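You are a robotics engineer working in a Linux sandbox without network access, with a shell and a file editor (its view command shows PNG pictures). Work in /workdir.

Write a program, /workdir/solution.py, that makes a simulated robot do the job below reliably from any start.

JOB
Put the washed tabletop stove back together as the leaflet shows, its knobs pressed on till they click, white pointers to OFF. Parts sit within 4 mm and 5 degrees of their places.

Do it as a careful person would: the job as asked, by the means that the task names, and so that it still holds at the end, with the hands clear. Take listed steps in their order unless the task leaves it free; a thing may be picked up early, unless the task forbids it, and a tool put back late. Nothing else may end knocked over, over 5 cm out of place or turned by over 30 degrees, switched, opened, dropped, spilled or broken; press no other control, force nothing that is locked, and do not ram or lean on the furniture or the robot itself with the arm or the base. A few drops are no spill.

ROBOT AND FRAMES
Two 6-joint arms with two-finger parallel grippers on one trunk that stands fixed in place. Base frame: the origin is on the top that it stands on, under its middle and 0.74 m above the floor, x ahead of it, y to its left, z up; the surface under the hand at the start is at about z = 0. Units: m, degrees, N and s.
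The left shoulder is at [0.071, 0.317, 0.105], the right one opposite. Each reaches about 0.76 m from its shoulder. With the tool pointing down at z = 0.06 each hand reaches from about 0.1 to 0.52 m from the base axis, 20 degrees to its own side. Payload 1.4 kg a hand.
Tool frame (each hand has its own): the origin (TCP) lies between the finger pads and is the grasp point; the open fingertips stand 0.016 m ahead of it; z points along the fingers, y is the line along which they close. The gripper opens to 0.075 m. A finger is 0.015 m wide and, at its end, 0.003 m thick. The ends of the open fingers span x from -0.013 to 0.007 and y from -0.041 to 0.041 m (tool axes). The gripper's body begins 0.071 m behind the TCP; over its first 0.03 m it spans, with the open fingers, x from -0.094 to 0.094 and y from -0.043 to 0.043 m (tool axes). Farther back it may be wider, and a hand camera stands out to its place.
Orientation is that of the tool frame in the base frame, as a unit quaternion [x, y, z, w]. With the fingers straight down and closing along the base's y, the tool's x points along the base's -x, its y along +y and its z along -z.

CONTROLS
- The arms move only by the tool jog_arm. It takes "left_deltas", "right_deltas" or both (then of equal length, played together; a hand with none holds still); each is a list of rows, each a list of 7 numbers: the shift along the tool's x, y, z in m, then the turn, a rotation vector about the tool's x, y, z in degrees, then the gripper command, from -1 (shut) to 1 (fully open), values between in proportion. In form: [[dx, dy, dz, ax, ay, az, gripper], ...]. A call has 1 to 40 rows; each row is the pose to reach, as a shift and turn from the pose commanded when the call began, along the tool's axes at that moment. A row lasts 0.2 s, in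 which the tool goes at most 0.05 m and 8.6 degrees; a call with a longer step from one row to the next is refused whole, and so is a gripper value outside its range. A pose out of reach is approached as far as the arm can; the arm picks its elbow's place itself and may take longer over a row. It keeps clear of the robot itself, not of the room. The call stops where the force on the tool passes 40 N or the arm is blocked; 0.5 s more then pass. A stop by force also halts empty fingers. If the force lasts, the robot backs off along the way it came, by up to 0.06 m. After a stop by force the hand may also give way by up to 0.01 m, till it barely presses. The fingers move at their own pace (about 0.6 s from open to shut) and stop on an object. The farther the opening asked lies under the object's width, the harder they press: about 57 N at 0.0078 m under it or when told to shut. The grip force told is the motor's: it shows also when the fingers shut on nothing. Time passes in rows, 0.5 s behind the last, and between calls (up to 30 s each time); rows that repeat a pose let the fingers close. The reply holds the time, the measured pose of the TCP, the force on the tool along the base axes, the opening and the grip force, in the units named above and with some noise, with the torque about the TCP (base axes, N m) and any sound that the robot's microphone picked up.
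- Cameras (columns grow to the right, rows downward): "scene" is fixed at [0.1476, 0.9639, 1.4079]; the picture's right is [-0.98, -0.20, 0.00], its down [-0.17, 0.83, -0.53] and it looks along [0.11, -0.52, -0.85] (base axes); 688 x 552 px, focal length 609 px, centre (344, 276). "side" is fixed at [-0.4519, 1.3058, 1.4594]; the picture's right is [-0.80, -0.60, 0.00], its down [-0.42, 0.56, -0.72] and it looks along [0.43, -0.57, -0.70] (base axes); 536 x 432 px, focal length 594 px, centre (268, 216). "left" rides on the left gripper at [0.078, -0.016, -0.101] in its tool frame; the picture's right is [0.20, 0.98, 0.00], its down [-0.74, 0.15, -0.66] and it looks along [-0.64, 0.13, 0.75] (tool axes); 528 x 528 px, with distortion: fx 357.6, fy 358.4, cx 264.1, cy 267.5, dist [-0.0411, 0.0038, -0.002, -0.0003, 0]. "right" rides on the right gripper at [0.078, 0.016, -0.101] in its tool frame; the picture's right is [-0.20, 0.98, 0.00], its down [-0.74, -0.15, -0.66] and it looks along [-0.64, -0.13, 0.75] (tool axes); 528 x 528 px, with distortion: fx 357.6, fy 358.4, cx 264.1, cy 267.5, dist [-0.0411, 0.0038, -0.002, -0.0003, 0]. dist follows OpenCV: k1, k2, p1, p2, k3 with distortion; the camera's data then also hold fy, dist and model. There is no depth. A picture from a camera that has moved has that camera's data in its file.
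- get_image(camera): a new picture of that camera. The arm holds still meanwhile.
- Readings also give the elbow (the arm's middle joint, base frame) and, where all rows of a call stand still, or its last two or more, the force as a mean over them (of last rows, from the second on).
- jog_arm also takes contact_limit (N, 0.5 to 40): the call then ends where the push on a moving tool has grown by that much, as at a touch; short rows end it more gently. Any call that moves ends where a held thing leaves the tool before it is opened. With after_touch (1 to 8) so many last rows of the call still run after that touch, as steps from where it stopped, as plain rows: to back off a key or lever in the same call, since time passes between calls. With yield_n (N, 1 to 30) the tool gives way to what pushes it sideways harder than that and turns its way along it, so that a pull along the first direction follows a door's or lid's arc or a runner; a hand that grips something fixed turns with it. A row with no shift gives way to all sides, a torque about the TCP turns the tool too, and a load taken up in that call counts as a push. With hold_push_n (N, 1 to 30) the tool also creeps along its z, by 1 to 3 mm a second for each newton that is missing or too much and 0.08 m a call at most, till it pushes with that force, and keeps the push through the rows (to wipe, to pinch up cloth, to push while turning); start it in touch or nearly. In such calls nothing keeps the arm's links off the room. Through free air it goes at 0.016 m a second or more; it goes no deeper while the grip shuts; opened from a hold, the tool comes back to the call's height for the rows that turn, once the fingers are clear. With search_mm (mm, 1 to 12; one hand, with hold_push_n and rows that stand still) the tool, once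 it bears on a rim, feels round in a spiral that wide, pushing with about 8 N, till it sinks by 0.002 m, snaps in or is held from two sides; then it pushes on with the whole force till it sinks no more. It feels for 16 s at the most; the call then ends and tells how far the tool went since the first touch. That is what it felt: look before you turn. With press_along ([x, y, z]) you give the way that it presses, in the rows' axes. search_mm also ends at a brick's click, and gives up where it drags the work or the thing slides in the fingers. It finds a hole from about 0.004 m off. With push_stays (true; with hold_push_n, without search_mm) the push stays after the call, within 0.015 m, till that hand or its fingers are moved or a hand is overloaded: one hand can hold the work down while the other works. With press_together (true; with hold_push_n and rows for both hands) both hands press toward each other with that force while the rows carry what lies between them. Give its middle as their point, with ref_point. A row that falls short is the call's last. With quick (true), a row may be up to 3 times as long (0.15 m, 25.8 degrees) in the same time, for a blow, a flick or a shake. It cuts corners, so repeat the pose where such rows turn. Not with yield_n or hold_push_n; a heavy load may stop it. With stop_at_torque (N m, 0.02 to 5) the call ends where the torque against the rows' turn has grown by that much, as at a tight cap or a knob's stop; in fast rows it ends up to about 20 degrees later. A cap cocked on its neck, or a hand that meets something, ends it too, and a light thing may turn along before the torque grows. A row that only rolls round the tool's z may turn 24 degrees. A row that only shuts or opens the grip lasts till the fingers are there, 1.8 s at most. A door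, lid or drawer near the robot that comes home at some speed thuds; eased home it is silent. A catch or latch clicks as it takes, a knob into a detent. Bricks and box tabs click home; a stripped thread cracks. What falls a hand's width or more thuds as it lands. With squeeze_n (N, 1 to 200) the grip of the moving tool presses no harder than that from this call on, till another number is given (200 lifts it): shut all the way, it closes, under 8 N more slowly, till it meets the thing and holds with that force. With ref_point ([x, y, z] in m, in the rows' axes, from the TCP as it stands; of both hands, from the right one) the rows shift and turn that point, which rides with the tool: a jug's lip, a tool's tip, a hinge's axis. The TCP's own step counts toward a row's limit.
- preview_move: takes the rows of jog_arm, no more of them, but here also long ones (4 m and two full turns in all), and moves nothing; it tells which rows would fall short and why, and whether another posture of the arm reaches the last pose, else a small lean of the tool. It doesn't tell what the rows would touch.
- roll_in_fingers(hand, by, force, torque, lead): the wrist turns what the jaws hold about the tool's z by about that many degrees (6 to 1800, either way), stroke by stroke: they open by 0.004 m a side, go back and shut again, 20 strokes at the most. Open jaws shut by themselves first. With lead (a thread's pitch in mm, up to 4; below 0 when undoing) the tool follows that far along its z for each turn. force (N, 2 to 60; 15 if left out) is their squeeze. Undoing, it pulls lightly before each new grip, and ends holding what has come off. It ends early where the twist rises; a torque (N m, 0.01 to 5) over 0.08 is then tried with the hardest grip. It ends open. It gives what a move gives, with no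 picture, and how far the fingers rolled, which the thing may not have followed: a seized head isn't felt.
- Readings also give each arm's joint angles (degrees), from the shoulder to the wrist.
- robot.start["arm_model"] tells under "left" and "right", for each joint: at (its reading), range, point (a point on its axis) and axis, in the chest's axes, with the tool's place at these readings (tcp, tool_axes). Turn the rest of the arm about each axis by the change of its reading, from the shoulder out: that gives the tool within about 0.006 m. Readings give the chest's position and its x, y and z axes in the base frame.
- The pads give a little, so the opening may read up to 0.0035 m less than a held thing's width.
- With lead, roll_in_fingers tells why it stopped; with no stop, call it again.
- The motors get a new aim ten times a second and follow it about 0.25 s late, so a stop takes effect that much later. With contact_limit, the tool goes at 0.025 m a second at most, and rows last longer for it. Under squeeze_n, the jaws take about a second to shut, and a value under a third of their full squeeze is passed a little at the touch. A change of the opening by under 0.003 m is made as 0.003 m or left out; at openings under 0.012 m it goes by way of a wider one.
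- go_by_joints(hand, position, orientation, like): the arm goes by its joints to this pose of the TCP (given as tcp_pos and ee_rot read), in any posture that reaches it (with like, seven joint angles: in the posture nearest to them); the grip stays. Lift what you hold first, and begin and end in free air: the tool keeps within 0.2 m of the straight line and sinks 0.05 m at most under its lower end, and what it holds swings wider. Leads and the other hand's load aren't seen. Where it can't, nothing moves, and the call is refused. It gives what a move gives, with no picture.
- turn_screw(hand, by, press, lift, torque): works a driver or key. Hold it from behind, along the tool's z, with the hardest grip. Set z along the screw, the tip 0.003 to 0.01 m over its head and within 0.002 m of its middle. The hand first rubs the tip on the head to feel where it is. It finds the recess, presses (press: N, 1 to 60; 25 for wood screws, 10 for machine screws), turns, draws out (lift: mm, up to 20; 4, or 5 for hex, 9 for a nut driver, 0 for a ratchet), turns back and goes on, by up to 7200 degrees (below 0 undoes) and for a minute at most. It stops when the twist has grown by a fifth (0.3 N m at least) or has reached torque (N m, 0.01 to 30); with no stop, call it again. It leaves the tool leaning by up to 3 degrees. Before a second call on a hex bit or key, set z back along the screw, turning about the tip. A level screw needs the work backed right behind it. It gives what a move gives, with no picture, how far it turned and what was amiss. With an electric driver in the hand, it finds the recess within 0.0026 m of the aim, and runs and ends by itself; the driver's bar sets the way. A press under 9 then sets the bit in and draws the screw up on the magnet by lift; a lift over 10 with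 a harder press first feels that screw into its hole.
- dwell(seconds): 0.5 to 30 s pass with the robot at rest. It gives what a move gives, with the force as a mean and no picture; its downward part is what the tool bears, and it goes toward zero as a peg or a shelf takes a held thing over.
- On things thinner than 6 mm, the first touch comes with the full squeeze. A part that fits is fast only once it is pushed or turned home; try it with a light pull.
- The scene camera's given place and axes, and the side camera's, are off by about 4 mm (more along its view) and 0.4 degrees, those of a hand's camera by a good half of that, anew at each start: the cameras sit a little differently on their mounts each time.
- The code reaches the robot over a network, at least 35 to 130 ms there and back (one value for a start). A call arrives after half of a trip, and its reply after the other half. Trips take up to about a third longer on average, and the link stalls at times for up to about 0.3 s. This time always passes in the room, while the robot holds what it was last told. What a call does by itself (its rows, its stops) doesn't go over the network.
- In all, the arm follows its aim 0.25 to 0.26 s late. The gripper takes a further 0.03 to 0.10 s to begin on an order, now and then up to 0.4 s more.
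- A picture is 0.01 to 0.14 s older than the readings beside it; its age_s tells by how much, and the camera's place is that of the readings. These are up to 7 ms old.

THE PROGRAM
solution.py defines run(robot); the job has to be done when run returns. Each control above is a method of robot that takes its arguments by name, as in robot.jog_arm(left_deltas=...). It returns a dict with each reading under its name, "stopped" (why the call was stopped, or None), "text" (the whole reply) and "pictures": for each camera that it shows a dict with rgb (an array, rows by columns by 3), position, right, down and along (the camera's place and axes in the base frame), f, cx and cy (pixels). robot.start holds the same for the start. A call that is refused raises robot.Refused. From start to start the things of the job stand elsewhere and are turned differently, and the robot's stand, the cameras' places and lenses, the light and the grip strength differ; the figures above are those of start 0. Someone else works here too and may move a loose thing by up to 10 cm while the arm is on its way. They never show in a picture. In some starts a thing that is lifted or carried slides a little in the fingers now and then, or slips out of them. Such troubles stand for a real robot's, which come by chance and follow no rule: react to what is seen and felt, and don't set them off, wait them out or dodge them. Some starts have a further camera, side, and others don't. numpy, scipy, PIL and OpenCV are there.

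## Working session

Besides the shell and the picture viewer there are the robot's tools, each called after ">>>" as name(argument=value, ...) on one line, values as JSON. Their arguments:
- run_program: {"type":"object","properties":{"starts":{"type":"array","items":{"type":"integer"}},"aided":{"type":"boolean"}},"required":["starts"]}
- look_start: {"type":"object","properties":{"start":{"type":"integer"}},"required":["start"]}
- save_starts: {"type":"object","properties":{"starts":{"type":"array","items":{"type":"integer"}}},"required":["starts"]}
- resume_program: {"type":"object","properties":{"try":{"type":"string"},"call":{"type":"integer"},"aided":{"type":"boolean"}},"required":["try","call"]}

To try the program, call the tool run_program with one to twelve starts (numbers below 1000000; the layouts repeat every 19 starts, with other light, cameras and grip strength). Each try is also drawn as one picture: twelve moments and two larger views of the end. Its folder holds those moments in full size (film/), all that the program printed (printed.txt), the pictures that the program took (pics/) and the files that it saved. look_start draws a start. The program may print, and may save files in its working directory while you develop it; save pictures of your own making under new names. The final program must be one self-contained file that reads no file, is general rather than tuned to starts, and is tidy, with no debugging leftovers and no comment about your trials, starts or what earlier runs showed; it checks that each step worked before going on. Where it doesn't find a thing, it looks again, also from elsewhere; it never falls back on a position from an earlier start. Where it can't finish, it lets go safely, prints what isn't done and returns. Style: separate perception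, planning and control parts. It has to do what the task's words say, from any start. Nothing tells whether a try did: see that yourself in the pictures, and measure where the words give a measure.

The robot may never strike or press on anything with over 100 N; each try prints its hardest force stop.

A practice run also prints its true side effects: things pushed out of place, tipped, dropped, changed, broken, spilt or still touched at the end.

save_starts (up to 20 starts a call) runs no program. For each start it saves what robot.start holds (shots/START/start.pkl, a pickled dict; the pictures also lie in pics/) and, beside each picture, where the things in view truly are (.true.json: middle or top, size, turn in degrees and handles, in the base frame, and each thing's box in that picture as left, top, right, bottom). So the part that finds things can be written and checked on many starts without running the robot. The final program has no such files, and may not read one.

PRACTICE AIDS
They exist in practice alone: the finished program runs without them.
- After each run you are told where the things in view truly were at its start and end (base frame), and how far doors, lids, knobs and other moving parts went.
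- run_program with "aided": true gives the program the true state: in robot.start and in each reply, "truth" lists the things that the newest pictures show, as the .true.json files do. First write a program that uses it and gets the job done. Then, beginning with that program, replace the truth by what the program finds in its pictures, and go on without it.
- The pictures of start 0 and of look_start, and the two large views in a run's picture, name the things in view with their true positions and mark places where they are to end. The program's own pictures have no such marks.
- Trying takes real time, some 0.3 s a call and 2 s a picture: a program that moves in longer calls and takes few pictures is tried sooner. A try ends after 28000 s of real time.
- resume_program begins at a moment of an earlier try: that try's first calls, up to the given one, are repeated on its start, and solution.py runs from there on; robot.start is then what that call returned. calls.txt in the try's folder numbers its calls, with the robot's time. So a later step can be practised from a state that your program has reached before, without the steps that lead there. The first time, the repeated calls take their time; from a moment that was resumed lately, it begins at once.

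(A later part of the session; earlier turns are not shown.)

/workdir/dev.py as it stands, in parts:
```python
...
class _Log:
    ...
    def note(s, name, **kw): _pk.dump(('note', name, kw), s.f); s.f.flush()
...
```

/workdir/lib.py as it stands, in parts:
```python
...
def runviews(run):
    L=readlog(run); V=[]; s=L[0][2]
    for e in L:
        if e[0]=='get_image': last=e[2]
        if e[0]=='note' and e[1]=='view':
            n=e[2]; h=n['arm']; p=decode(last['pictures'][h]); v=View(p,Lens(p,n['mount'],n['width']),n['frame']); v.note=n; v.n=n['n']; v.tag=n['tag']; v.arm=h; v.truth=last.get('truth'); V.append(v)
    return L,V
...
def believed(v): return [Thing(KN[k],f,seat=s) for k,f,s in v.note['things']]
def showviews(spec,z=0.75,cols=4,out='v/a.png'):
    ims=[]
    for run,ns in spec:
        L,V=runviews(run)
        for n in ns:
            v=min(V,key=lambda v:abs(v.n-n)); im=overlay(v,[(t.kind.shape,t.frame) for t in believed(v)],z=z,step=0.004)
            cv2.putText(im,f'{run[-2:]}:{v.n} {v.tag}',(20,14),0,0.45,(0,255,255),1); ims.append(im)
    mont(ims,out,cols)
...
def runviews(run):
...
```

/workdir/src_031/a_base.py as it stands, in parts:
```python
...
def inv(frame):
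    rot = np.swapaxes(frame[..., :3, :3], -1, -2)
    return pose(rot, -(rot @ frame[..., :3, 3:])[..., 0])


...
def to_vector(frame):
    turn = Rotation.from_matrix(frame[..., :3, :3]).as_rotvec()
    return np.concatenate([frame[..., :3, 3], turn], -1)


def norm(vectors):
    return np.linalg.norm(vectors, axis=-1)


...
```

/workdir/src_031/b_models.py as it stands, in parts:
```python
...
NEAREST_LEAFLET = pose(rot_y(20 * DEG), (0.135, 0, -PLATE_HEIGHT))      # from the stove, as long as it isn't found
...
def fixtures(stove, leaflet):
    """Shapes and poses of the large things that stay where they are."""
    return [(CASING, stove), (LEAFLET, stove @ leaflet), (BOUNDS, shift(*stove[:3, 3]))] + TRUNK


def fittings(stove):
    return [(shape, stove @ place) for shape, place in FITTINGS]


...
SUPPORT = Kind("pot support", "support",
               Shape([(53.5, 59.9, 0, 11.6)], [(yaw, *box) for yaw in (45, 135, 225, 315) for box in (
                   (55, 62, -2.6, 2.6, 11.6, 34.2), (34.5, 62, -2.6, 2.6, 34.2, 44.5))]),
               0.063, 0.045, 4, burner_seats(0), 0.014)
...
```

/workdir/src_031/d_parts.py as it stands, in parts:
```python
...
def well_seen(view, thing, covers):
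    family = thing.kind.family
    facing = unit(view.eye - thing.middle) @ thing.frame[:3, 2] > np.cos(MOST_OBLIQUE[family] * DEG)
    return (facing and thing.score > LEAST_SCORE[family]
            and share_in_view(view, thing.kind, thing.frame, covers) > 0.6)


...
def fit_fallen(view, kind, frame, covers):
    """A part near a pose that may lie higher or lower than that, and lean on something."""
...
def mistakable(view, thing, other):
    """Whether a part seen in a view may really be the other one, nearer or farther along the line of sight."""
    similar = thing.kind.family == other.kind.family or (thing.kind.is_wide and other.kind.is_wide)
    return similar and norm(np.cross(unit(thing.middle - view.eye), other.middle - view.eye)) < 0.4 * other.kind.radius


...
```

```bash
cd /workdir; cat lib.py calls.py; cat src/a_base.py
```

```text
import glob,sys,os,pickle,json,time
for _f in sorted(glob.glob('/workdir/src/[a-z]_*.py')): exec(compile(open(_f).read(),_f,'exec'))
from mont import mont
np.set_printoptions(precision=2,suppress=True,linewidth=180)
def bgr(a): return np.ascontiguousarray(a[...,::-1]).astype('u1')
def overlay(v,items,ctr=None,half=70,z=3,gam=0.75,col=(0,255,0),step=0.002):
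    if ctr is None: x0=y0=0; size=tuple(int(k*z) for k in v.lens.size)
    else: x0,y0=(np.round(v.project(np.array(ctr)))-half).astype(int); size=(int(2*half*z),)*2
    A=np.array([[z,0,-(x0-0.5)*z-0.5],[0,z,-(y0-0.5)*z-0.5]],float)
    im=cv2.warpAffine(bgr((v.rgb/255.)**gam*255),A,size,flags=cv2.INTER_CUBIC)
    for it in items:
        P,_=visible_edges(v,it[0],it[1],step)
        for p in v.project(P)@A[:,:2].T+A[:,2]: cv2.circle(im,tuple(np.round(p).astype(int)),1 if z>1.5 else 0,it[2] if len(it)>2 else col,-1)
    return im
def read_pose(d,h): return pose(Rotation.from_quat(d[h+'_ee_rot']).as_matrix(),d[h+'_tcp_pos'])
def oldlog(run):
    L=pickle.load(open(f'/workdir/runs/{run}/log.pkl','rb')); out=[]
    mounts={h:inv(read_pose(L[0],h))@camera_pose(L[0]['pics'][h]) for h in SIDE}
    for d in L:
        if 'left_tcp_pos' in d: last=d
        if d['kind']=='pic' and d['cam'] in SIDE:
            h=d['cam']; out.append((h,inverse(SIDE[h],read_pose(last,h)),d['pics'][h],last[h+'_gripper_width']))
    return L[0],mounts,out
def readlog(run):
    out=[]
    with open(glob.glob(f'/workdir/runs/{run}*')[0]+'/log.pk','rb') as f:
        while True:
            try: out.append(pickle.load(f))
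            except Exception: return out
def decode(p): return {**p,'rgb':cv2.imdecode(p['rgb'],1)}
def truth_things(ts):
    out=[]
    for t in ts:
        for k in KINDS:
            if k.name in t['name']:
                yaw=(t['yaw']+(90 if k in(KNOB,GUARD) else 0))*DEG; th=Thing(k,pose(rot_z(yaw),np.array(t['centre'])-UP*k.height/2)); th.tilt=t['tilt']; out.append(th)
    return out
def shot(i):
    s=pickle.load(open(f'/workdir/shots/{i}/start.pkl','rb')); ts={}
    for f in glob.glob(f'/workdir/shots/{i}/pics/*.true.json'):
        for t in json.load(open(f))['things']: ts[t['name'],tuple(t['centre'])]=t
    return s,list(ts.values())
def true_stove(ts):
    t=[t for t in ts if 'tabletop stove' in t['name']][0]; return pose(rot_z((t['yaw']+90)*DEG),[*t['centre'][:2],PLATE_HEIGHT])@shift(-0.007)
def dataset(run):
    L=readlog(run); cal=[e[2] for e in L if e[0]=='note' and e[1]=='cal'][0]; V=[]; ts={}
    for e in L:
        if e[0]=='get_image' or e[0]=='start':
            for t in e[2].get('truth',[]): ts[t['name'],tuple(t['centre'])]=t
        if e[0]=='get_image': last=e[2]
        if e[0]=='note' and e[1]=='view':
            n=e[2]; h=n['arm']; p=decode(last['pictures'][h]); m=ArmModel(SIDE[h],cal['mounts'][h],cal['errors'][h])
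            v=View(p,Lens(p,m.mount,n['width']),n['frame']); v.tag=n['tag']; v.arm=h; V.append(v)
    ts=list(ts.values()); fix=cal['stove']@inv(true_stove(ts)); th=truth_things(ts)
    for t in th: t.frame=(fix if run.startswith('008') else shift(*(cal['stove']-true_stove(ts))[:3,3]))@t.frame
    return cal,V,th
RUNS=['008_start3']+[f'009_start{i}' for i in (39,40,42,43,47,53)]
def runviews(run):
    L=readlog(run); V=[]; s=L[0][2]
    for e in L:
        if e[0]=='get_image': last=e[2]
        if e[0]=='note' and e[1]=='view':
            n=e[2]; h=n['arm']; p=decode(last['pictures'][h]); v=View(p,Lens(p,n['mount'],n['width']),n['frame']); v.note=n; v.n=n['n']; v.tag=n['tag']; v.arm=h; v.truth=last.get('truth'); V.append(v)
    return L,V
KN={k.name:k for k in KINDS}
def believed(v): return [Thing(KN[k],f,seat=s) for k,f,s in v.note['things']]
def showviews(spec,z=0.75,cols=4,out='v/a.png'):
    ims=[]
    for run,ns in spec:
        L,V=runviews(run)
        for n in ns:
            v=min(V,key=lambda v:abs(v.n-n)); im=overlay(v,[(t.kind.shape,t.frame) for t in believed(v)],z=z,step=0.004)
            cv2.putText(im,f'{run[-2:]}:{v.n} {v.tag}',(20,14),0,0.45,(0,255,255),1); ims.append(im)
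    mont(ims,out,cols)
def model_from(V,h):
    """arm errors refitted from logged (q, tool) pairs"""
    from scipy.optimize import least_squares
    vs=[v for v in V if v.arm==h][-12:]; q=np.array([v.q for v in vs]); T=np.array([v.note['tool'] for v in vs])
    def f(e):
        g=to_vector(inv(ArmModel(SIDE[h],vs[0].note['mount'],e).tool(q))@T); return np.r_[(g/([0.0005]*3+[0.002]*3)).ravel(),(e-ArmModel.USUAL)/ArmModel.SPREAD]
    return ArmModel(SIDE[h],vs[0].note['mount'],least_squares(f,ArmModel.USUAL,x_scale=ArmModel.SPREAD).x)
_rv=runviews
def runviews(run):
    L,V=_rv(run); last=L[0][2]; Q={}; n=0
    for e in L:
        if e[0] not in('note','start','refused'):
            n+=1
            if 'left_tcp_pos' in e[2]: last=e[2]
            Q[n]=last
    for v in V: v.reply=Q[v.n]; v.q=posture_of(v.reply,v.arm)
    return L,V
def mkview(t):
    l=Lens.__new__(Lens); l.__dict__=t[1]; return View({'rgb':t[0]},l,t[2])

def scatter(panels,path='v/a.png',size=480):
    ims=[]
    for x,y,c,title in panels:
        im=np.full((size,size,3),255,np.uint8); x,y=np.array(x,float),np.array(y,float)
        lo=np.floor(np.array([x.min(),y.min()])/10)*10; hi=np.ceil(np.array([x.max(),y.max()])/10)*10
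        f=lambda a,b:(int(30+(a-lo[0])/(hi[0]-lo[0])*(size-40)),int(size-20-(b-lo[1])/(hi[1]-lo[1])*(size-40)))
        st=10 if (hi-lo).max()<=120 else 20
        for g in np.arange(lo[0],hi[0]+1,st): cv2.line(im,f(g,lo[1]),f(g,hi[1]),(225,)*3); cv2.putText(im,'%d'%g,(f(g,0)[0]-8,size-6),0,0.3,(0,0,0))
        for g in np.arange(lo[1],hi[1]+1,st): cv2.line(im,f(lo[0],g),f(hi[0],g),(225,)*3); cv2.putText(im,'%d'%g,(2,f(0,g)[1]+3),0,0.3,(0,0,0))
        for a,b,k in zip(x,y,c): cv2.circle(im,f(a,b),2,[(255,0,0),(0,160,0),(0,0,255),(0,160,200),(200,0,200)][int(k)%5],-1)
        cv2.putText(im,title,(40,12),0,0.4,(0,0,0)); ims.append(im)
    cv2.imwrite(path,np.hstack(ims))
from lib import *
def calls(run):
    L=readlog(run); n=0; R={}
    for e in L:
        if e[0] not in('note','start','refused'): n+=1; R[n]=e
    return L,R
if __name__=='__main__':
  L,R=calls(sys.argv[1])
  for k in range(int(sys.argv[2]),int(sys.argv[3])+1):
    name,kw,r=R[k]
    if name=='get_image': print(k,'img',kw); continue
    h='left' if 'left_deltas' in kw or kw.get('hand')=='left' else 'right'
    print(k,name,h,len(kw.get(h+'_deltas',[])),np.array(r[h+'_tcp_pos'])*1e3,(posture_of(r,h)/DEG).round(1),r[h+'_ft_force'],r[h+'_gripper_width'],r.get('heard'),(r['stopped'] or '')[:60])
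"""Reassemble the tabletop stove with two arms.

Sections: geometry, models, perception, planning, control, task.
Lengths are in metres, angles in radians, poses are 4x4 matrices.
"""
import collections
import contextlib
import dataclasses
import functools
import itertools

import cv2
import numpy as np
from scipy.spatial.transform import Rotation

cv2.setNumThreads(1)

# ======================================================================
# Geometry
# ======================================================================
MM = 0.001
DEG = np.pi / 180
UP = np.array([0.0, 0.0, 1.0])
SIDE = {"left": 1, "right": -1}


def axis_rotation(axis, angle):
    """Rotation matrices about a coordinate axis; angle may be an array."""
    angle = np.asarray(angle, float)
    i, j = (axis + 1) % 3, (axis + 2) % 3
    rot = np.zeros(angle.shape + (3, 3))
    rot[..., axis, axis] = 1
    rot[..., i, i] = rot[..., j, j] = np.cos(angle)
    rot[..., j, i] = np.sin(angle)
    rot[..., i, j] = -rot[..., j, i]
    return rot


def rot_x(angle):
    return axis_rotation(0, angle)


def rot_y(angle):
    return axis_rotation(1, angle)


def rot_z(angle):
    return axis_rotation(2, angle)


def pose(rot=np.eye(3), pos=(0, 0, 0)):
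    rot, pos = np.asarray(rot, float), np.asarray(pos, float)
    out = np.zeros(np.broadcast_shapes(rot.shape[:-2], pos.shape[:-1]) + (4, 4))
    out[..., :3, :3], out[..., :3, 3], out[..., 3, 3] = rot, pos, 1
    return out


def shift(x=0.0, y=0.0, z=0.0):
    return pose(pos=(x, y, z))


def inv(frame):
    rot = np.swapaxes(frame[..., :3, :3], -1, -2)
    return pose(rot, -(rot @ frame[..., :3, 3:])[..., 0])


def apply(frame, points):
    """Points (n, 3) taken through one pose or through a stack of poses."""
    return np.asarray(points) @ np.swapaxes(frame[..., :3, :3], -1, -2) + (
        frame[:3, 3] if frame.ndim == 2 else frame[..., None, :3, 3])


def from_vector(vector):
    """Pose from a shift and a rotation vector."""
    vector = np.array(vector, float)
    return pose(Rotation.from_rotvec(vector[..., 3:]).as_matrix(), vector[..., :3])


def to_vector(frame):
    turn = Rotation.from_matrix(frame[..., :3, :3]).as_rotvec()
    return np.concatenate([frame[..., :3, 3], turn], -1)


def norm(vectors):
    return np.linalg.norm(vectors, axis=-1)


def unit(vectors):
    return vectors / np.maximum(norm(vectors)[..., None], 1e-12)


def yaw_of(frame):
    return np.arctan2(frame[1, 0] - frame[0, 1], frame[0, 0] + frame[1, 1])


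def tilt_of(frame):
    return np.arccos(np.clip(frame[2, 2], -1, 1))


def tool_rotation(yaw, lean):
    """Fingers down, leaning forward by lean towards the compass direction yaw."""
    return rot_z(yaw) @ rot_y(-np.asarray(lean)) @ np.diag([-1.0, 1.0, -1.0])


class Shape:
    """A union of upright tubes (r_in, r_out, z0, z1) and boxes (yaw, x0, x1, y0, y1, z0, z1)."""

    def __init__(self, tubes=(), boxes=()):
        self.tubes = np.array(tubes, float).reshape(-1, 4) * MM
        boxes = np.array(boxes, float).reshape(-1, 7)
        self.turns = rot_z(boxes[:, 0] * DEG)
        self.low, self.high = boxes[:, 1::2] * MM, boxes[:, 2::2] * MM
        reach = [np.hypot(r, max(abs(a), abs(b))) for _, r, a, b in self.tubes]
        self.reach = max(reach + list(norm(np.maximum(abs(self.low), abs(self.high)))))

    def distance(self, points):
        """Signed distance of the points from the surface."""
        best = np.full(points.shape[:-1], np.inf)
        radial = np.hypot(points[..., 0], points[..., 1])
        for r_in, r_out, z0, z1 in self.tubes:
            a = np.maximum(radial - r_out, r_in - radial) if r_in else radial - r_out
            b = np.maximum(points[..., 2] - z1, z0 - points[..., 2])
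            outer = np.hypot(np.maximum(a, 0), np.maximum(b, 0))
            best = np.minimum(best, outer + np.minimum(np.maximum(a, b), 0))
        for turn, low, high in zip(self.turns, self.low, self.high):
            gap = abs(points @ turn - (low + high) / 2) - (high - low) / 2
            best = np.minimum(best, norm(np.maximum(gap, 0)) + np.minimum(gap.max(-1), 0))
        return best

    def hit(self, eye, rays):
        """For rays eye + t * ray, the first t inside the shape (inf where they miss)."""
        rays = np.where(abs(rays) < 1e-9, 1e-9, rays)
        best = np.full(len(rays), np.inf)
        a = rays[:, 0] ** 2 + rays[:, 1] ** 2
        mid = -(rays[:, :2] @ eye[:2]) / a
        near = mid ** 2 - eye[:2] @ eye[:2] / a
        for r_in, r_out, z0, z1 in self.tubes:
            t0, t1 = (z0 - eye[2]) / rays[:, 2], (z1 - eye[2]) / rays[:, 2]
            outer = np.sqrt(np.maximum(near + r_out ** 2 / a, 0))
            inner = np.sqrt(np.maximum(near + r_in ** 2 / a, 0))
            enter = np.maximum(np.minimum(t0, t1), mid - outer)
            enter = np.where(abs(enter - mid) < inner, mid + inner, enter)
            leave = np.minimum(np.maximum(t0, t1), mid + outer)
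            best = np.where((enter < leave) & (leave > 0), np.minimum(best, enter), best)
        for turn, low, high in zip(self.turns, self.low, self.high):
            origin, along = eye @ turn, rays @ turn + 1e-12
            t0, t1 = (low - origin) / along, (high - origin) / along
            enter, leave = np.minimum(t0, t1).max(1), np.maximum(t0, t1).min(1)
            best = np.where((enter < leave) & (leave > 0), np.minimum(best, enter), best)
        return best

    def edges(self, eye, step, like=None):
        """Points and tangents on all edges, and on the tubes' outlines as seen from eye."""
        like = like or self
        points, tangents = [], []

        def add_line(a, b, length):
            count = max(1, int(length / step))
            points.append(a + np.outer((np.arange(count) + 0.5) / count, b - a))
            tangents.append(np.tile(unit(b - a), (count, 1)))

        for (r_in, r_out, z0, z1), size in zip(self.tubes, like.tubes):
            for radius, nominal in ((r_in, size[0]), (r_out, size[1])):
                if nominal > 0:
                    angle = np.linspace(0, 2 * np.pi, int(2 * np.pi * nominal / step), False)
                    c, s = np.cos(angle), np.sin(angle)
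                    for z in (z0, z1) if size[3] - size[2] > 2.5 * MM else (z1,):
                        points.append(np.stack([radius * c, radius * s, 0 * c + z], 1))
                        tangents.append(np.stack([-s, c, 0 * c], 1))
            spread = np.arccos(min(1.0, r_out / max(norm(eye[:2]), 1e-6)))
            for angle in np.arctan2(eye[1], eye[0]) + np.array([-spread, spread]):
                foot = np.array([r_out * np.cos(angle), r_out * np.sin(angle), z0])
                add_line(foot, foot + UP * (z1 - z0), size[3] - size[2])
        for turn, low, high, size in zip(self.turns, self.low, self.high, like.high - like.low):
            for axis in np.nonzero(size > step)[0]:
                for corner in range(4):
                    a = low.copy()
                    for bit in (0, 1):
                        if corner >> bit & 1:
                            a[(axis + 1 + bit) % 3] = high[(axis + 1 + bit) % 3]
                    b = a.copy()
                    b[axis] = high[axis]
                    add_line(turn @ a, turn @ b, size[axis])
        return np.vstack(points), np.vstack(tangents)
```

```bash
cd /workdir; export OMP_NUM_THREADS=1; cat > t.py <<'E'
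from lib import *
L,V=runviews('031_start515')
print([(v.n,v.tag) for v in V if 385<v.n<560])
showviews([('031_start515',[393,395,399,401,471,485,501,551])],z=0.8)
E
python3 t.py; cat src/d_parts.py | sed -n 1,300p
```

```text
[(393, 'transfer'), (395, 'look_at'), (397, 'look_at'), (399, 'look_at'), (401, 'look_at'), (403, 'sweep'), (405, 'sweep'), (407, 'sweep'), (409, 'sweep'), (411, 'sweep'), (413, 'sweep'), (416, 'sweep'), (418, 'sweep'), (420, 'sweep'), (422, 'sweep'), (424, 'sweep'), (426, 'sweep'), (429, 'look_at'), (432, 'look_at'), (434, 'look_at'), (437, 'look_at'), (439, 'look_at'), (442, 'look_at'), (444, 'sweep'), (446, 'sweep'), (448, 'sweep'), (450, 'sweep'), (452, 'sweep'), (454, 'sweep'), (457, 'sweep'), (459, 'sweep'), (461, 'sweep'), (463, 'sweep'), (465, 'sweep'), (467, 'sweep'), (469, 'look_at'), (471, 'hover_over'), (485, 'see_hold'), (487, 'see_hold'), (501, 'see_hold'), (503, 'see_hold'), (517, 'see_hold'), (531, 'see_hold'), (533, 'see_hold'), (538, 'see_hold'), (552, 'look_at'), (554, 'look_at'), (556, 'sweep'), (558, 'sweep')]


# ----------------------------------------------------------------------
# The loose parts
# ----------------------------------------------------------------------
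# How a family looks from above: its hues, and the radii in mm that it fills and leaves free.
LOOKS = {"bowl": (("cool", "light"), [(25, 48)], [(0, 16), (59, 67)]),
         "ring": (("brass",), [(0, 22)], [(36, 44)]),
         "cover": (("cool", "dark"), [(0, 17)], [(35, 43)]),
         "support": (("cool", "dark"), [(54, 61)], [(41, 48), (68, 75)]),
         "knob": (("red",), [(0, 14)], [(26, 34)])}
# Shiny side walls mirror the wood, so of these parts only the top keeps its hue.
TOPS = {kind: Shape([(0, kind.radius / MM, top - 0.5, top)])
        for kind, top in [(BOWL, 14)] + [(cover, 13.1) for cover in COVERS]}
GAPS = {KNOB: Shape(boxes=[POINTER]), BOWL: Shape([(0, 21.3, 2.5, 3)])}
MOST_OBLIQUE = {"bowl": 76, "ring": 85, "cover": 62, "support": 72, "knob": 80}
LEAST_SCORE = {"bowl": 0.52, "ring": 0.6, "cover": 0.6, "support": 0.52, "knob": 0.6}
STRIPE = np.array([[x, 0, 25.2] for x in (3, 5.5, 8, 10.5, 13)]) * MM
PRONGS = np.vstack([[[r, 0, z] for r, z in ((38, 40), (44, 40), (50, 40), (56, 40), (60, 40), (60, 30), (60, 22))]
                    @ rot_z(yaw * DEG).T for yaw in (45, 135, 225, 315)]) * MM


def hues(view):
    """Maps of how brass, red, cool (unlike wood), dark and light each pixel is."""
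    if view.hues is None:
        logs = np.log(cv2.GaussianBlur(view.rgb, (0, 0), 0.8) + 6)
        u, v = logs[..., 0] - logs[..., 1], logs[..., 1] - logs[..., 2]
        view.hues = {"brass": np.clip((v - 0.6 * u - 0.17) / 0.16, 0, 1),
                     "red": np.clip((u - 0.7 * v - 0.27) / 0.3, 0, 1),
                     "cool": np.clip(0.5 - u - v, 0, 0.8) * 2, "dark": -logs.mean(2) * 0.7}
        view.hues["light"] = -view.hues["dark"]
        red = view.hues["red"]
        holes = cv2.morphologyEx(red, cv2.MORPH_CLOSE, np.ones((13, 13))) - red
        view.hues["stripe"] = cv2.GaussianBlur(holes * np.exp(logs[..., 1]) / 100, (0, 0), 2.5)
    return view.hues


def hue_at(view, hue, points):
    return view.lens.lookup(hues(view)[hue], view.project(points))


def plan_view(view, height, cell):
    """A grid of points at a height round the camera, and which of them the view shows steeply enough."""
    x, y = np.meshgrid(*(np.arange(-0.48, 0.48, cell) + middle for middle in view.eye[:2]), indexing="ij")
    points = np.stack([x, y, 0 * x + height], -1)
    valid = view.shows(points, 1) & (-unit(points - view.eye)[..., 2] > np.cos(68 * DEG))
    return points, valid.astype(np.float32)


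def peaks_of(score, points, least):
    peaks = (score > least) & (score == cv2.dilate(score, np.ones((11, 11))))
    return points[peaks][np.argsort(-score[peaks])]


def seeds(view, family, level, covers):
    """Places on a level where the picture has a patch of the family's hue and size."""
    cell = 0.003
    names, filled, free = LOOKS[family]
    points, valid = plan_view(view, level + 0.009, cell)
    pixels = view.project(points)
    radius = np.hypot(*np.mgrid[-25:26, -25:26]) * cell / MM
    kernels = [sum((a <= radius) & (radius <= b) for a, b in zones).astype(np.float32) for zones in (filled, free)]
    shares = [cv2.filter2D(valid, -1, kernel / kernel.sum()) for kernel in kernels]
    score = 0
    for name in names:
        patch = view.sample(hues(view)[name], pixels) * valid
        inside, outside = (cv2.filter2D(patch, -1, kernel / kernel.sum()) / np.maximum(share, 0.1)
                           for kernel, share in zip(kernels, shares))
        score = np.maximum(score, (inside - outside) * (shares[0] > 0.55) * (shares[1] > 0.35))
    places = peaks_of(score, points, 0.25)
    return places[unhidden(view.eye, places, covers)][:10] - 0.009 * UP


def rim_seeds(view, kind, level):
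    """Places on a level where the picture has a round edge of a part's size, whatever its hue."""
    cell, rim = 0.002, kind.shape.tubes[:, 1].max()
    points, valid = plan_view(view, level + 0.012, cell)
    along, across = np.gradient(view.sample(view.rgb, view.project(points)).mean(2))
    slope = along + 1j * across
    field = slope ** 2 / (abs(slope) ** 2 + 16) * valid
    u, v = np.mgrid[-36:37, -36:37] * cell
    kernel = np.exp(2j * np.arctan2(v, u)) * (abs(np.hypot(u, v) - rim) < 0.002 + 0.05 * rim)
    score = sum(cv2.filter2D(part(field), -1, part(kernel) / abs(kernel).sum()) for part in (np.real, np.imag))
    return peaks_of(score, points, 0.08)[:8] - 0.012 * UP


def edge_step(view, kind, frame):
    return max(0.002, min(kind.radius / 16, 0.0035), norm(frame[:3, 3] - view.eye) / 110)


def match_outline(view, kind, frame, width, covers):
    """Measurement rows for the places near a part's outline where its hue ends."""
    step = edge_step(view, kind, frame)
    points, outwards = visible_edges(view, TOPS.get(kind, kind.shape), frame, 1.3 * step, covers, True)
    if kind in GAPS:
        inner, away = visible_edges(view, GAPS[kind], frame, 0.6 * step, covers, True)
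        points, outwards = np.vstack([points, inner]), np.vstack([outwards, -away])
    if not len(points):
        return np.zeros((0, 8))
    drop = 0
    for name in LOOKS[kind.family][0]:
        values, steps = profiles(view, points, outwards, np.ceil(2 * width) + 3, hues(view)[name])
        drop = drop + np.maximum(values[:, :-4] - values[:, 4:], 0)
    offsets, heights = best_peak(drop + 1e-4, steps[2:-2], width)
    return np.c_[points, view.slopes(points, outwards), offsets, np.clip((heights - 0.04) / 0.12, 0, 1)]


def match_part(view, kind, frame, width, covers):
    return match_edges(view, *visible_edges(view, kind.shape, frame, edge_step(view, kind, frame), covers), width)


def fit(match, view, kind, frame, spread, widths, covers=(), start=None):
    """A part's pose that fits the picture, within a spread of the given pose."""
    return adjust(lambda trial, width: match(view, kind, trial, width, covers),
                  frame, frame @ shift(z=kind.height / 2), spread, widths, start)[0]


def confirmed(found, slack):
    """The share of the measured edges that lie where they should."""
    return (found[:, 7] * np.exp(-0.5 * (found[:, 6] / slack) ** 2)).sum() / (len(found) + 3)


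def agreement(match, view, kind, frame, covers=(), slack=0.9):
    return confirmed(match(view, kind, frame, slack, covers), slack)


def share_in_view(view, kind, frame, covers=()):
    points = apply(frame, outline(kind))
    return (view.shows(points) & unhidden(view.eye, points, covers)).mean()


def has_hue(view, kind, frame):
    points = apply(frame, kind.face)
    points = points[view.shows(points, 1)]
    if not len(points):
        return False
    brass, red, cool = (hue_at(view, name, points).mean() for name in ("brass", "red", "cool"))
    if kind.family in ("ring", "knob"):
        return (brass if kind.family == "ring" else red) > 0.6
    around = hue_at(view, "cool", apply(frame, kind.face * [1.8, 1.8, 1])).mean()
    return brass < 0.3 and red < 0.3 and cool > max(0.45, around - 0.25 if kind.family == "cover" else 0)


def best_turn(view, kind, frame):
    """The pose turned about its axis to where a support's prongs or a knob's stripe are seen."""
    if not kind.turns:
        return frame
    trials = frame @ pose(rot_z(np.linspace(0, 2 * np.pi / kind.turns, 36, False)))
    if kind is KNOB:
        return trials[hue_at(view, "stripe", apply(trials, STRIPE)).sum(1).argmax()]
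    points = apply(trials, PRONGS)
    likeness = hue_at(view, "dark", points) - hues(view)["dark"].min() + hue_at(view, "cool", points)
    seen = view.shows(points, 0)
    return trials[np.where(seen, likeness, np.median(likeness)).sum(1).argmax()]


def upright(frame, level):
    return pose(rot_z(yaw_of(frame)), (frame[0, 3], frame[1, 3], level))


def slide_to(view, kind, frame, level):
    """The pose moved along the line of sight until its underside is on a level."""
    ray = apply(frame, UP * kind.height / 2) - view.eye
    return shift(*(ray * (level - frame[2, 3]) / ray[2])) @ frame


def rated(view, kind, frame, covers):
    """A part at a pose, with how well edges, outline and hue bear it out."""
    edges = agreement(match_part, view, kind, frame, covers)
    border = agreement(match_outline, view, kind, frame, covers, 1.5)
    return Thing(kind, frame, np.sqrt(edges * border) * has_hue(view, kind, frame), norm(frame[:3, 3] - view.eye))


def fit_lying(view, kind, frame, covers):
    """A part that lies flat near the given pose."""
    spread = [0.01, 0.01, 0.005, DEG / 2, DEG / 2, 0.3]
    trial = fit(match_outline, view, kind, best_turn(view, kind, frame), spread, (7, 4), covers)
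    trial = best_turn(view, kind, shift(z=frame[2, 3] - trial[2, 3]) @ trial)
    rough = fit(match_outline, view, kind, trial, spread, (4, 2), covers)
    if agreement(match_outline, view, kind, rough, covers, 2.5) < 0.35:
        return Thing(kind, rough)
    starts = [rough] + [slide_to(view, kind, rough, frame[2, 3] + dz) for dz in (0.003, -0.007)
                        if kind in (KNOB, BOWL) and abs(rough[2, 3] - frame[2, 3] - dz) > 0.003]
    fits = [fit(match_part, view, kind, start, spread, (2, 1.2, 1, 1), covers) for start in starts]
    return max((rated(view, kind, trial, covers) for trial in fits), key=lambda thing: thing.score)


def leaning(kind, frame, heading, lean):
    """A pose tilted about the part's middle towards a compass direction."""
    middle = shift(z=kind.height / 2)
    return frame @ middle @ pose(rot_z(heading) @ rot_y(lean) @ rot_z(-heading)) @ inv(middle)


def fit_leaning(view, kind, frame, covers):
    """A part that lies tilted over an edge, near the given pose."""
    lean = min(0.45, 0.01 / kind.radius)
    spread = [0.008, 0.008, 0.004, lean / 2, lean / 2, 0.3]
    trials = []
    for heading in np.arange(0, 360, 60 if kind is KNOB else 120) * DEG:
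        trial = leaning(kind, frame, heading, lean)
        for widths in ((5, 3), (3, 2)):
            trial = fit(match_outline, view, kind, best_turn(view, kind, trial), spread, widths, covers)
        trials.append(rated(view, kind, fit(match_part, view, kind, trial, spread, (2.5, 1.5, 1), covers), covers))
    return max(trials, key=lambda thing: thing.score)


def well_seen(view, thing, covers):
    family = thing.kind.family
    facing = unit(view.eye - thing.middle) @ thing.frame[:3, 2] > np.cos(MOST_OBLIQUE[family] * DEG)
    return (facing and thing.score > LEAST_SCORE[family]
            and share_in_view(view, thing.kind, thing.frame, covers) > 0.6)


def identify(view, family, place, covers):
    """The part of a family that best explains the picture at a place, or None."""
    kinds, level = [kind for kind in KINDS if kind.family == family], place[2]
    flat = [fit_lying(view, kind, shift(*place), covers) for kind in kinds]
    best = max(flat, key=lambda thing: thing.score - 3 * abs(thing.frame[2, 3] - level))
    if 0.15 < best.score < 0.78 and family != "cover":
        for thing in sorted(flat, key=lambda thing: -thing.score)[:2]:
            start = upright(slide_to(view, thing.kind, thing.frame, level), level)
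            tilted = fit_leaning(view, thing.kind, start, covers)
            steepest = min(0.75, 0.016 / thing.kind.radius)
            if tilted.score > best.score + 0.04 and 5 * DEG < tilt_of(tilted.frame) < steepest:
                best = tilted
    on_level = abs(best.frame[2, 3] - level) < 0.006 + 0.05 * norm(view.eye - place)
    return best if on_level and well_seen(view, best, covers) else None


def track(view, kind, frame, spread, covers, doubt):
    """A part near an expected pose, up to doubt pixels away; its score is the share of edges found."""
    widths = [width for width in (12, 8, 5, 3) if width <= doubt] + [2, 1.2, 1, 1]
    level = np.minimum(spread, [np.inf] * 3 + [0.01] * 2 + [np.inf])
    starts = [(frame, widths), (fit(match_part, view, kind, frame, level, widths[-6:-2], covers), widths[-3:]),
              (fit(match_outline, view, kind, frame, spread, widths[:-2], covers), widths[-4:])]
    fits = [fit(match_part, view, kind, frame, spread, tail, covers, start) for start, tail in starts]
    seen = [Thing(kind, trial, agreement(match_part, view, kind, trial, covers, 1.1),
                  norm(trial[:3, 3] - view.eye)) for trial in fits]
    return max(seen, key=lambda thing: thing.score - 0.5 * tilt_of(inv(frame) @ thing.frame))


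def fit_fallen(view, kind, frame, covers):
    """A part near a pose that may lie higher or lower than that, and lean on something."""
    lean = min(0.45, 0.014 / kind.radius)
    spread = [0.01] * 3 + [lean / 2] * 2 + [0.3]
    starts = [frame] + [leaning(kind, frame, heading * DEG, lean) for heading in range(0, 360, 72)]
    trials = [track(view, kind, best_turn(view, kind, start), spread, covers, 12) for start in starts]
    trials.sort(key=lambda thing: -thing.score)
    trials += [track(view, kind, best_turn(view, kind, thing.frame), spread, covers, 5) for thing in trials[:2]]
    best = max(trials, key=lambda thing: thing.score - 0.1 * tilt_of(thing.frame))
    caution = 0.9 if kind in COVERS else 1      # a bowl's rim is much like a cover's
    best.score *= caution * has_hue(view, kind, best.frame)
    return best


def track_held(view, kind, tool, hold):
    """A part in the fingers, where it may have slid along the pads or turned between them."""
    spread = [0.002] * 3 + [0.04] * 3
    seen = track(view, kind, tool @ hold, spread, [], 8)
    if seen.score < 0.55:
        tips = shift(z=0.01)
        turns = [rot_y(turn * DEG) for turn in range(-40, 41, 8)] + [rot_x(turn * DEG) for turn in (-22, -12, 12, 22)]
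        slides = [shift(z=-drop) @ tool @ tips @ pose(turn) @ inv(tips) @ hold
                  for drop in (0, 0.005, 0.01) for turn in turns]
        slides.sort(key=lambda frame: -agreement(match_part, view, kind, frame, [], 3))
        for frame in slides[:6]:
            slid = track(view, kind, frame, spread, [], 8)
            seen = slid if slid.score > seen.score + 0.05 else seen
    return seen


def rests_at(seen, target, slack):
    """Whether a part that has been seen lies at a pose as far as a picture can tell, and no more than slack aside."""
    off = inv(target) @ seen.frame
    if seen.kind is GUARD:
        ends = np.array([[0, y, GUARD.height] for y in (-0.19, 0.19)])
        moved = apply(off, ends) - ends
        return seen.score > 0.45 and (abs(moved) < [0.0065, 0.006, 0.012]).all() and np.ptp(moved[:, 0]) < slack
    turned = abs(yaw_of(off)) > 4.5 * DEG and seen.kind.turns
    return (seen.score > 0.45 and norm(off[:2, 3]) < slack and abs(off[2, 3]) < HOME
            and tilt_of(off) < 4.5 * DEG and not turned)


def sight_seat(view, kind, seat, covers):
    """A seat's pose as a view shows what the part goes onto there; None if that isn't there."""
    shape, place = kind.guide
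    middle = (seat @ place)[:3, 3]
    covers = [body for body in covers if body[0] is not shape or norm(body[1][:3, 3] - middle) > 0.02]

    def measure(frame, width):
        return match_edges(view, *visible_edges(view, shape, frame @ place, 0.0015, covers), width)

    seen, _ = adjust(measure, seat, seat, [0.002, 0.002, 0.0008] + [0.002] * 3, (5, 3, 2, 1.2, 1, 1))
    return seen if confirmed(measure(seen, 1.1), 1.1) > 0.35 else None


def edge_directions(view):
    """A map of the picture's edges: twice their direction as a phase, their clearness as a size up to 1."""
    if view.directions is None:
        down, across = np.gradient(cv2.GaussianBlur(view.rgb, (0, 0), 1), axis=(0, 1))
```

View /workdir/v/a.png

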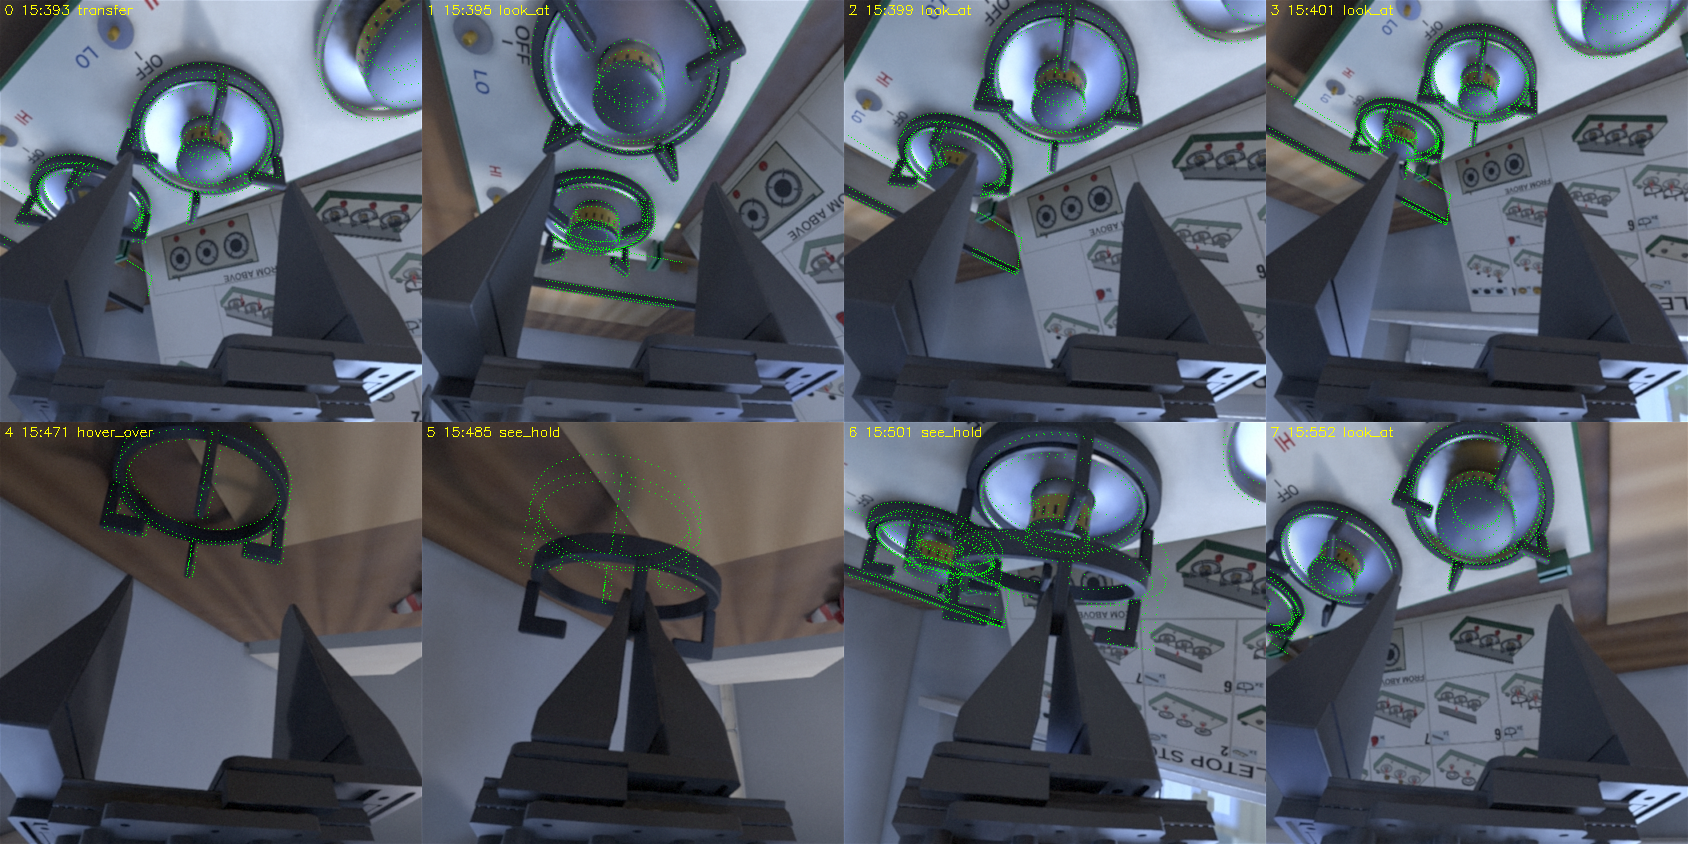

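```bash
cd /workdir; export OMP_NUM_THREADS=1; sed -n 300,448p src/d_parts.py | grep -n "def \|class " ; grep -n -A14 "^def mistakable\|^def overlap\|^def merit\|^def find_parts\|^def settled" src/*.py | cut -d- -f3- | cut -c1-150; cat > t.py <<'E'
from lib import *
for run,ns in (('031_start515',(399,401,552,554)),('031_start517',(477,479,480,481))):
  L,V=runviews(run); print([(v.n,v.tag) for v in V if ns[0]-3<v.n<ns[0]+8])
  for v in V:
    if v.n in ns:
        th=believed(v); st=v.note['stove']; seat=st@SUPPORT.seats[1]
        others=[t for t in th if not (t.kind is SUPPORT and t.seat is None and norm(t.middle-seat[:3,3])<0.06)]
        covers=fixtures(st,NEAREST_LEAFLET)+fittings(st)+[(o.kind.shape,o.frame) for o in others]
        f=fit_fallen(v,SUPPORT,seat,covers)
        print(run,v.n,round(f.score,2),to_vector(inv(seat)@f.frame)*1e3,well_seen(v,f,covers),[o.kind.name for o in others if mistakable(v,f,o)])
E
python3 t.py
```

```text
8:def swings(pivot, across, up, roll=0.0):
19:def slides(reach):
24:def best_move(views, shape, frame, moves, covers):
36:def sight_guard(views, shape, frame, searches, covers):
38:    def measure(trial, width):
49:def standing_guard(views, frame, covers):
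55:def guard_on_stove(views, frame, covers):
62:def guard_in_hand(views, frame, grip, end, covers):
73:def print_match(views, frame, blur):
88:def find_leaflet(views):
99:def overlap(a, b):
105:def merit(thing):
110:def mistakable(view, thing, other):
116:def find_parts(view, level, covers):
127:def find_guard(views, level):
src/d_parts.py:398:def overlap(a, b):
    if GUARD in (a.kind, b.kind):
        return a.kind is b.kind
    return norm(a.middle - b.middle) < 0.8 * (a.kind.radius + b.kind.radius)


src/d_parts.py:404:def merit(thing):
    """How much a sighting counts against others of the same place."""
    return thing.score - max(thing.range - 0.25, 0) + 3 * thing.kind.radius + 0.25 * thing.kind.is_wide


src/d_parts.py:409:def mistakable(view, thing, other):
    """Whether a part seen in a view may really be the other one, nearer or farther along the line of sight."""
    similar = thing.kind.family == other.kind.family or (thing.kind.is_wide and other.kind.is_wide)
    return similar and norm(np.cross(unit(thing.middle - view.eye), other.middle - view.eye)) < 0.4 * other.kind.radius


src/d_parts.py:415:def find_parts(view, level, covers):
    """All round parts that a view shows at about a level."""
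    fits = [identify(view, family, place, covers) for family in LOOKS
            for place in seeds(view, family, level, covers)]
    found = []
    for thing in sorted(filter(None, fits), key=merit, reverse=True):
        if not any(overlap(thing, other) for other in found):
            found.append(thing)
    return found


def find_guard(views, level):
    """Rough pose of the guard standing on a level: a long grey bar at the height of its trim."""
    cell = 0.002
    x, y = np.meshgrid(np.arange(0, 0.75, cell), np.arange(-0.9, 0.9, cell), indexing="ij")

src/f_grasps.py:294:def settled(seen, before):
    """A newly seen pose, level if it is nearly so, and not spun about the axis of a round part."""
    frame = seen.frame
    if tilt_of(frame) < 3 * DEG and seen.kind is not GUARD:
        middle = shift(z=seen.kind.height / 2)
        frame = pose(rot_z(yaw_of(frame)), (frame @ middle)[:3, 3]) @ inv(middle)
    return frame if seen.kind.turns else frame @ pose(rot_z(yaw_of(inv(frame) @ before)))
[(397, 'look_at'), (399, 'look_at'), (401, 'look_at'), (403, 'sweep'), (405, 'sweep')]
031_start515 399 0.75 [  -0.54    1.77   -0.21   16.84   -4.13 1564.45] True ['drip bowl']
031_start515 401 0.77 [-0.01  0.94 -1.27  9.46  8.22 -7.75] True ['drip bowl']
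031_start515 552 0.72 [   1.69   -2.69   -1.      3.66    2.39 1509.28] False ['drip bowl']
031_start515 554 0.66 [   1.94   -3.22   -1.38   -1.05    3.97 1506.6 ] False ['drip bowl']
[(475, 'look_at'), (477, 'look_at'), (479, 'look_at'), (481, 'sweep'), (483, 'sweep')]
031_start517 477 0.77 [   0.62    0.7    -0.18    6.46   -6.96 1565.6 ] True ['drip bowl']
031_start517 479 0.78 [-0.2   1.11  0.68  1.8  16.08 -5.61] True ['drip bowl']
031_start517 481 0.0 [-0. -0.  0.  0.  0. -0.] False ['drip bowl']
```

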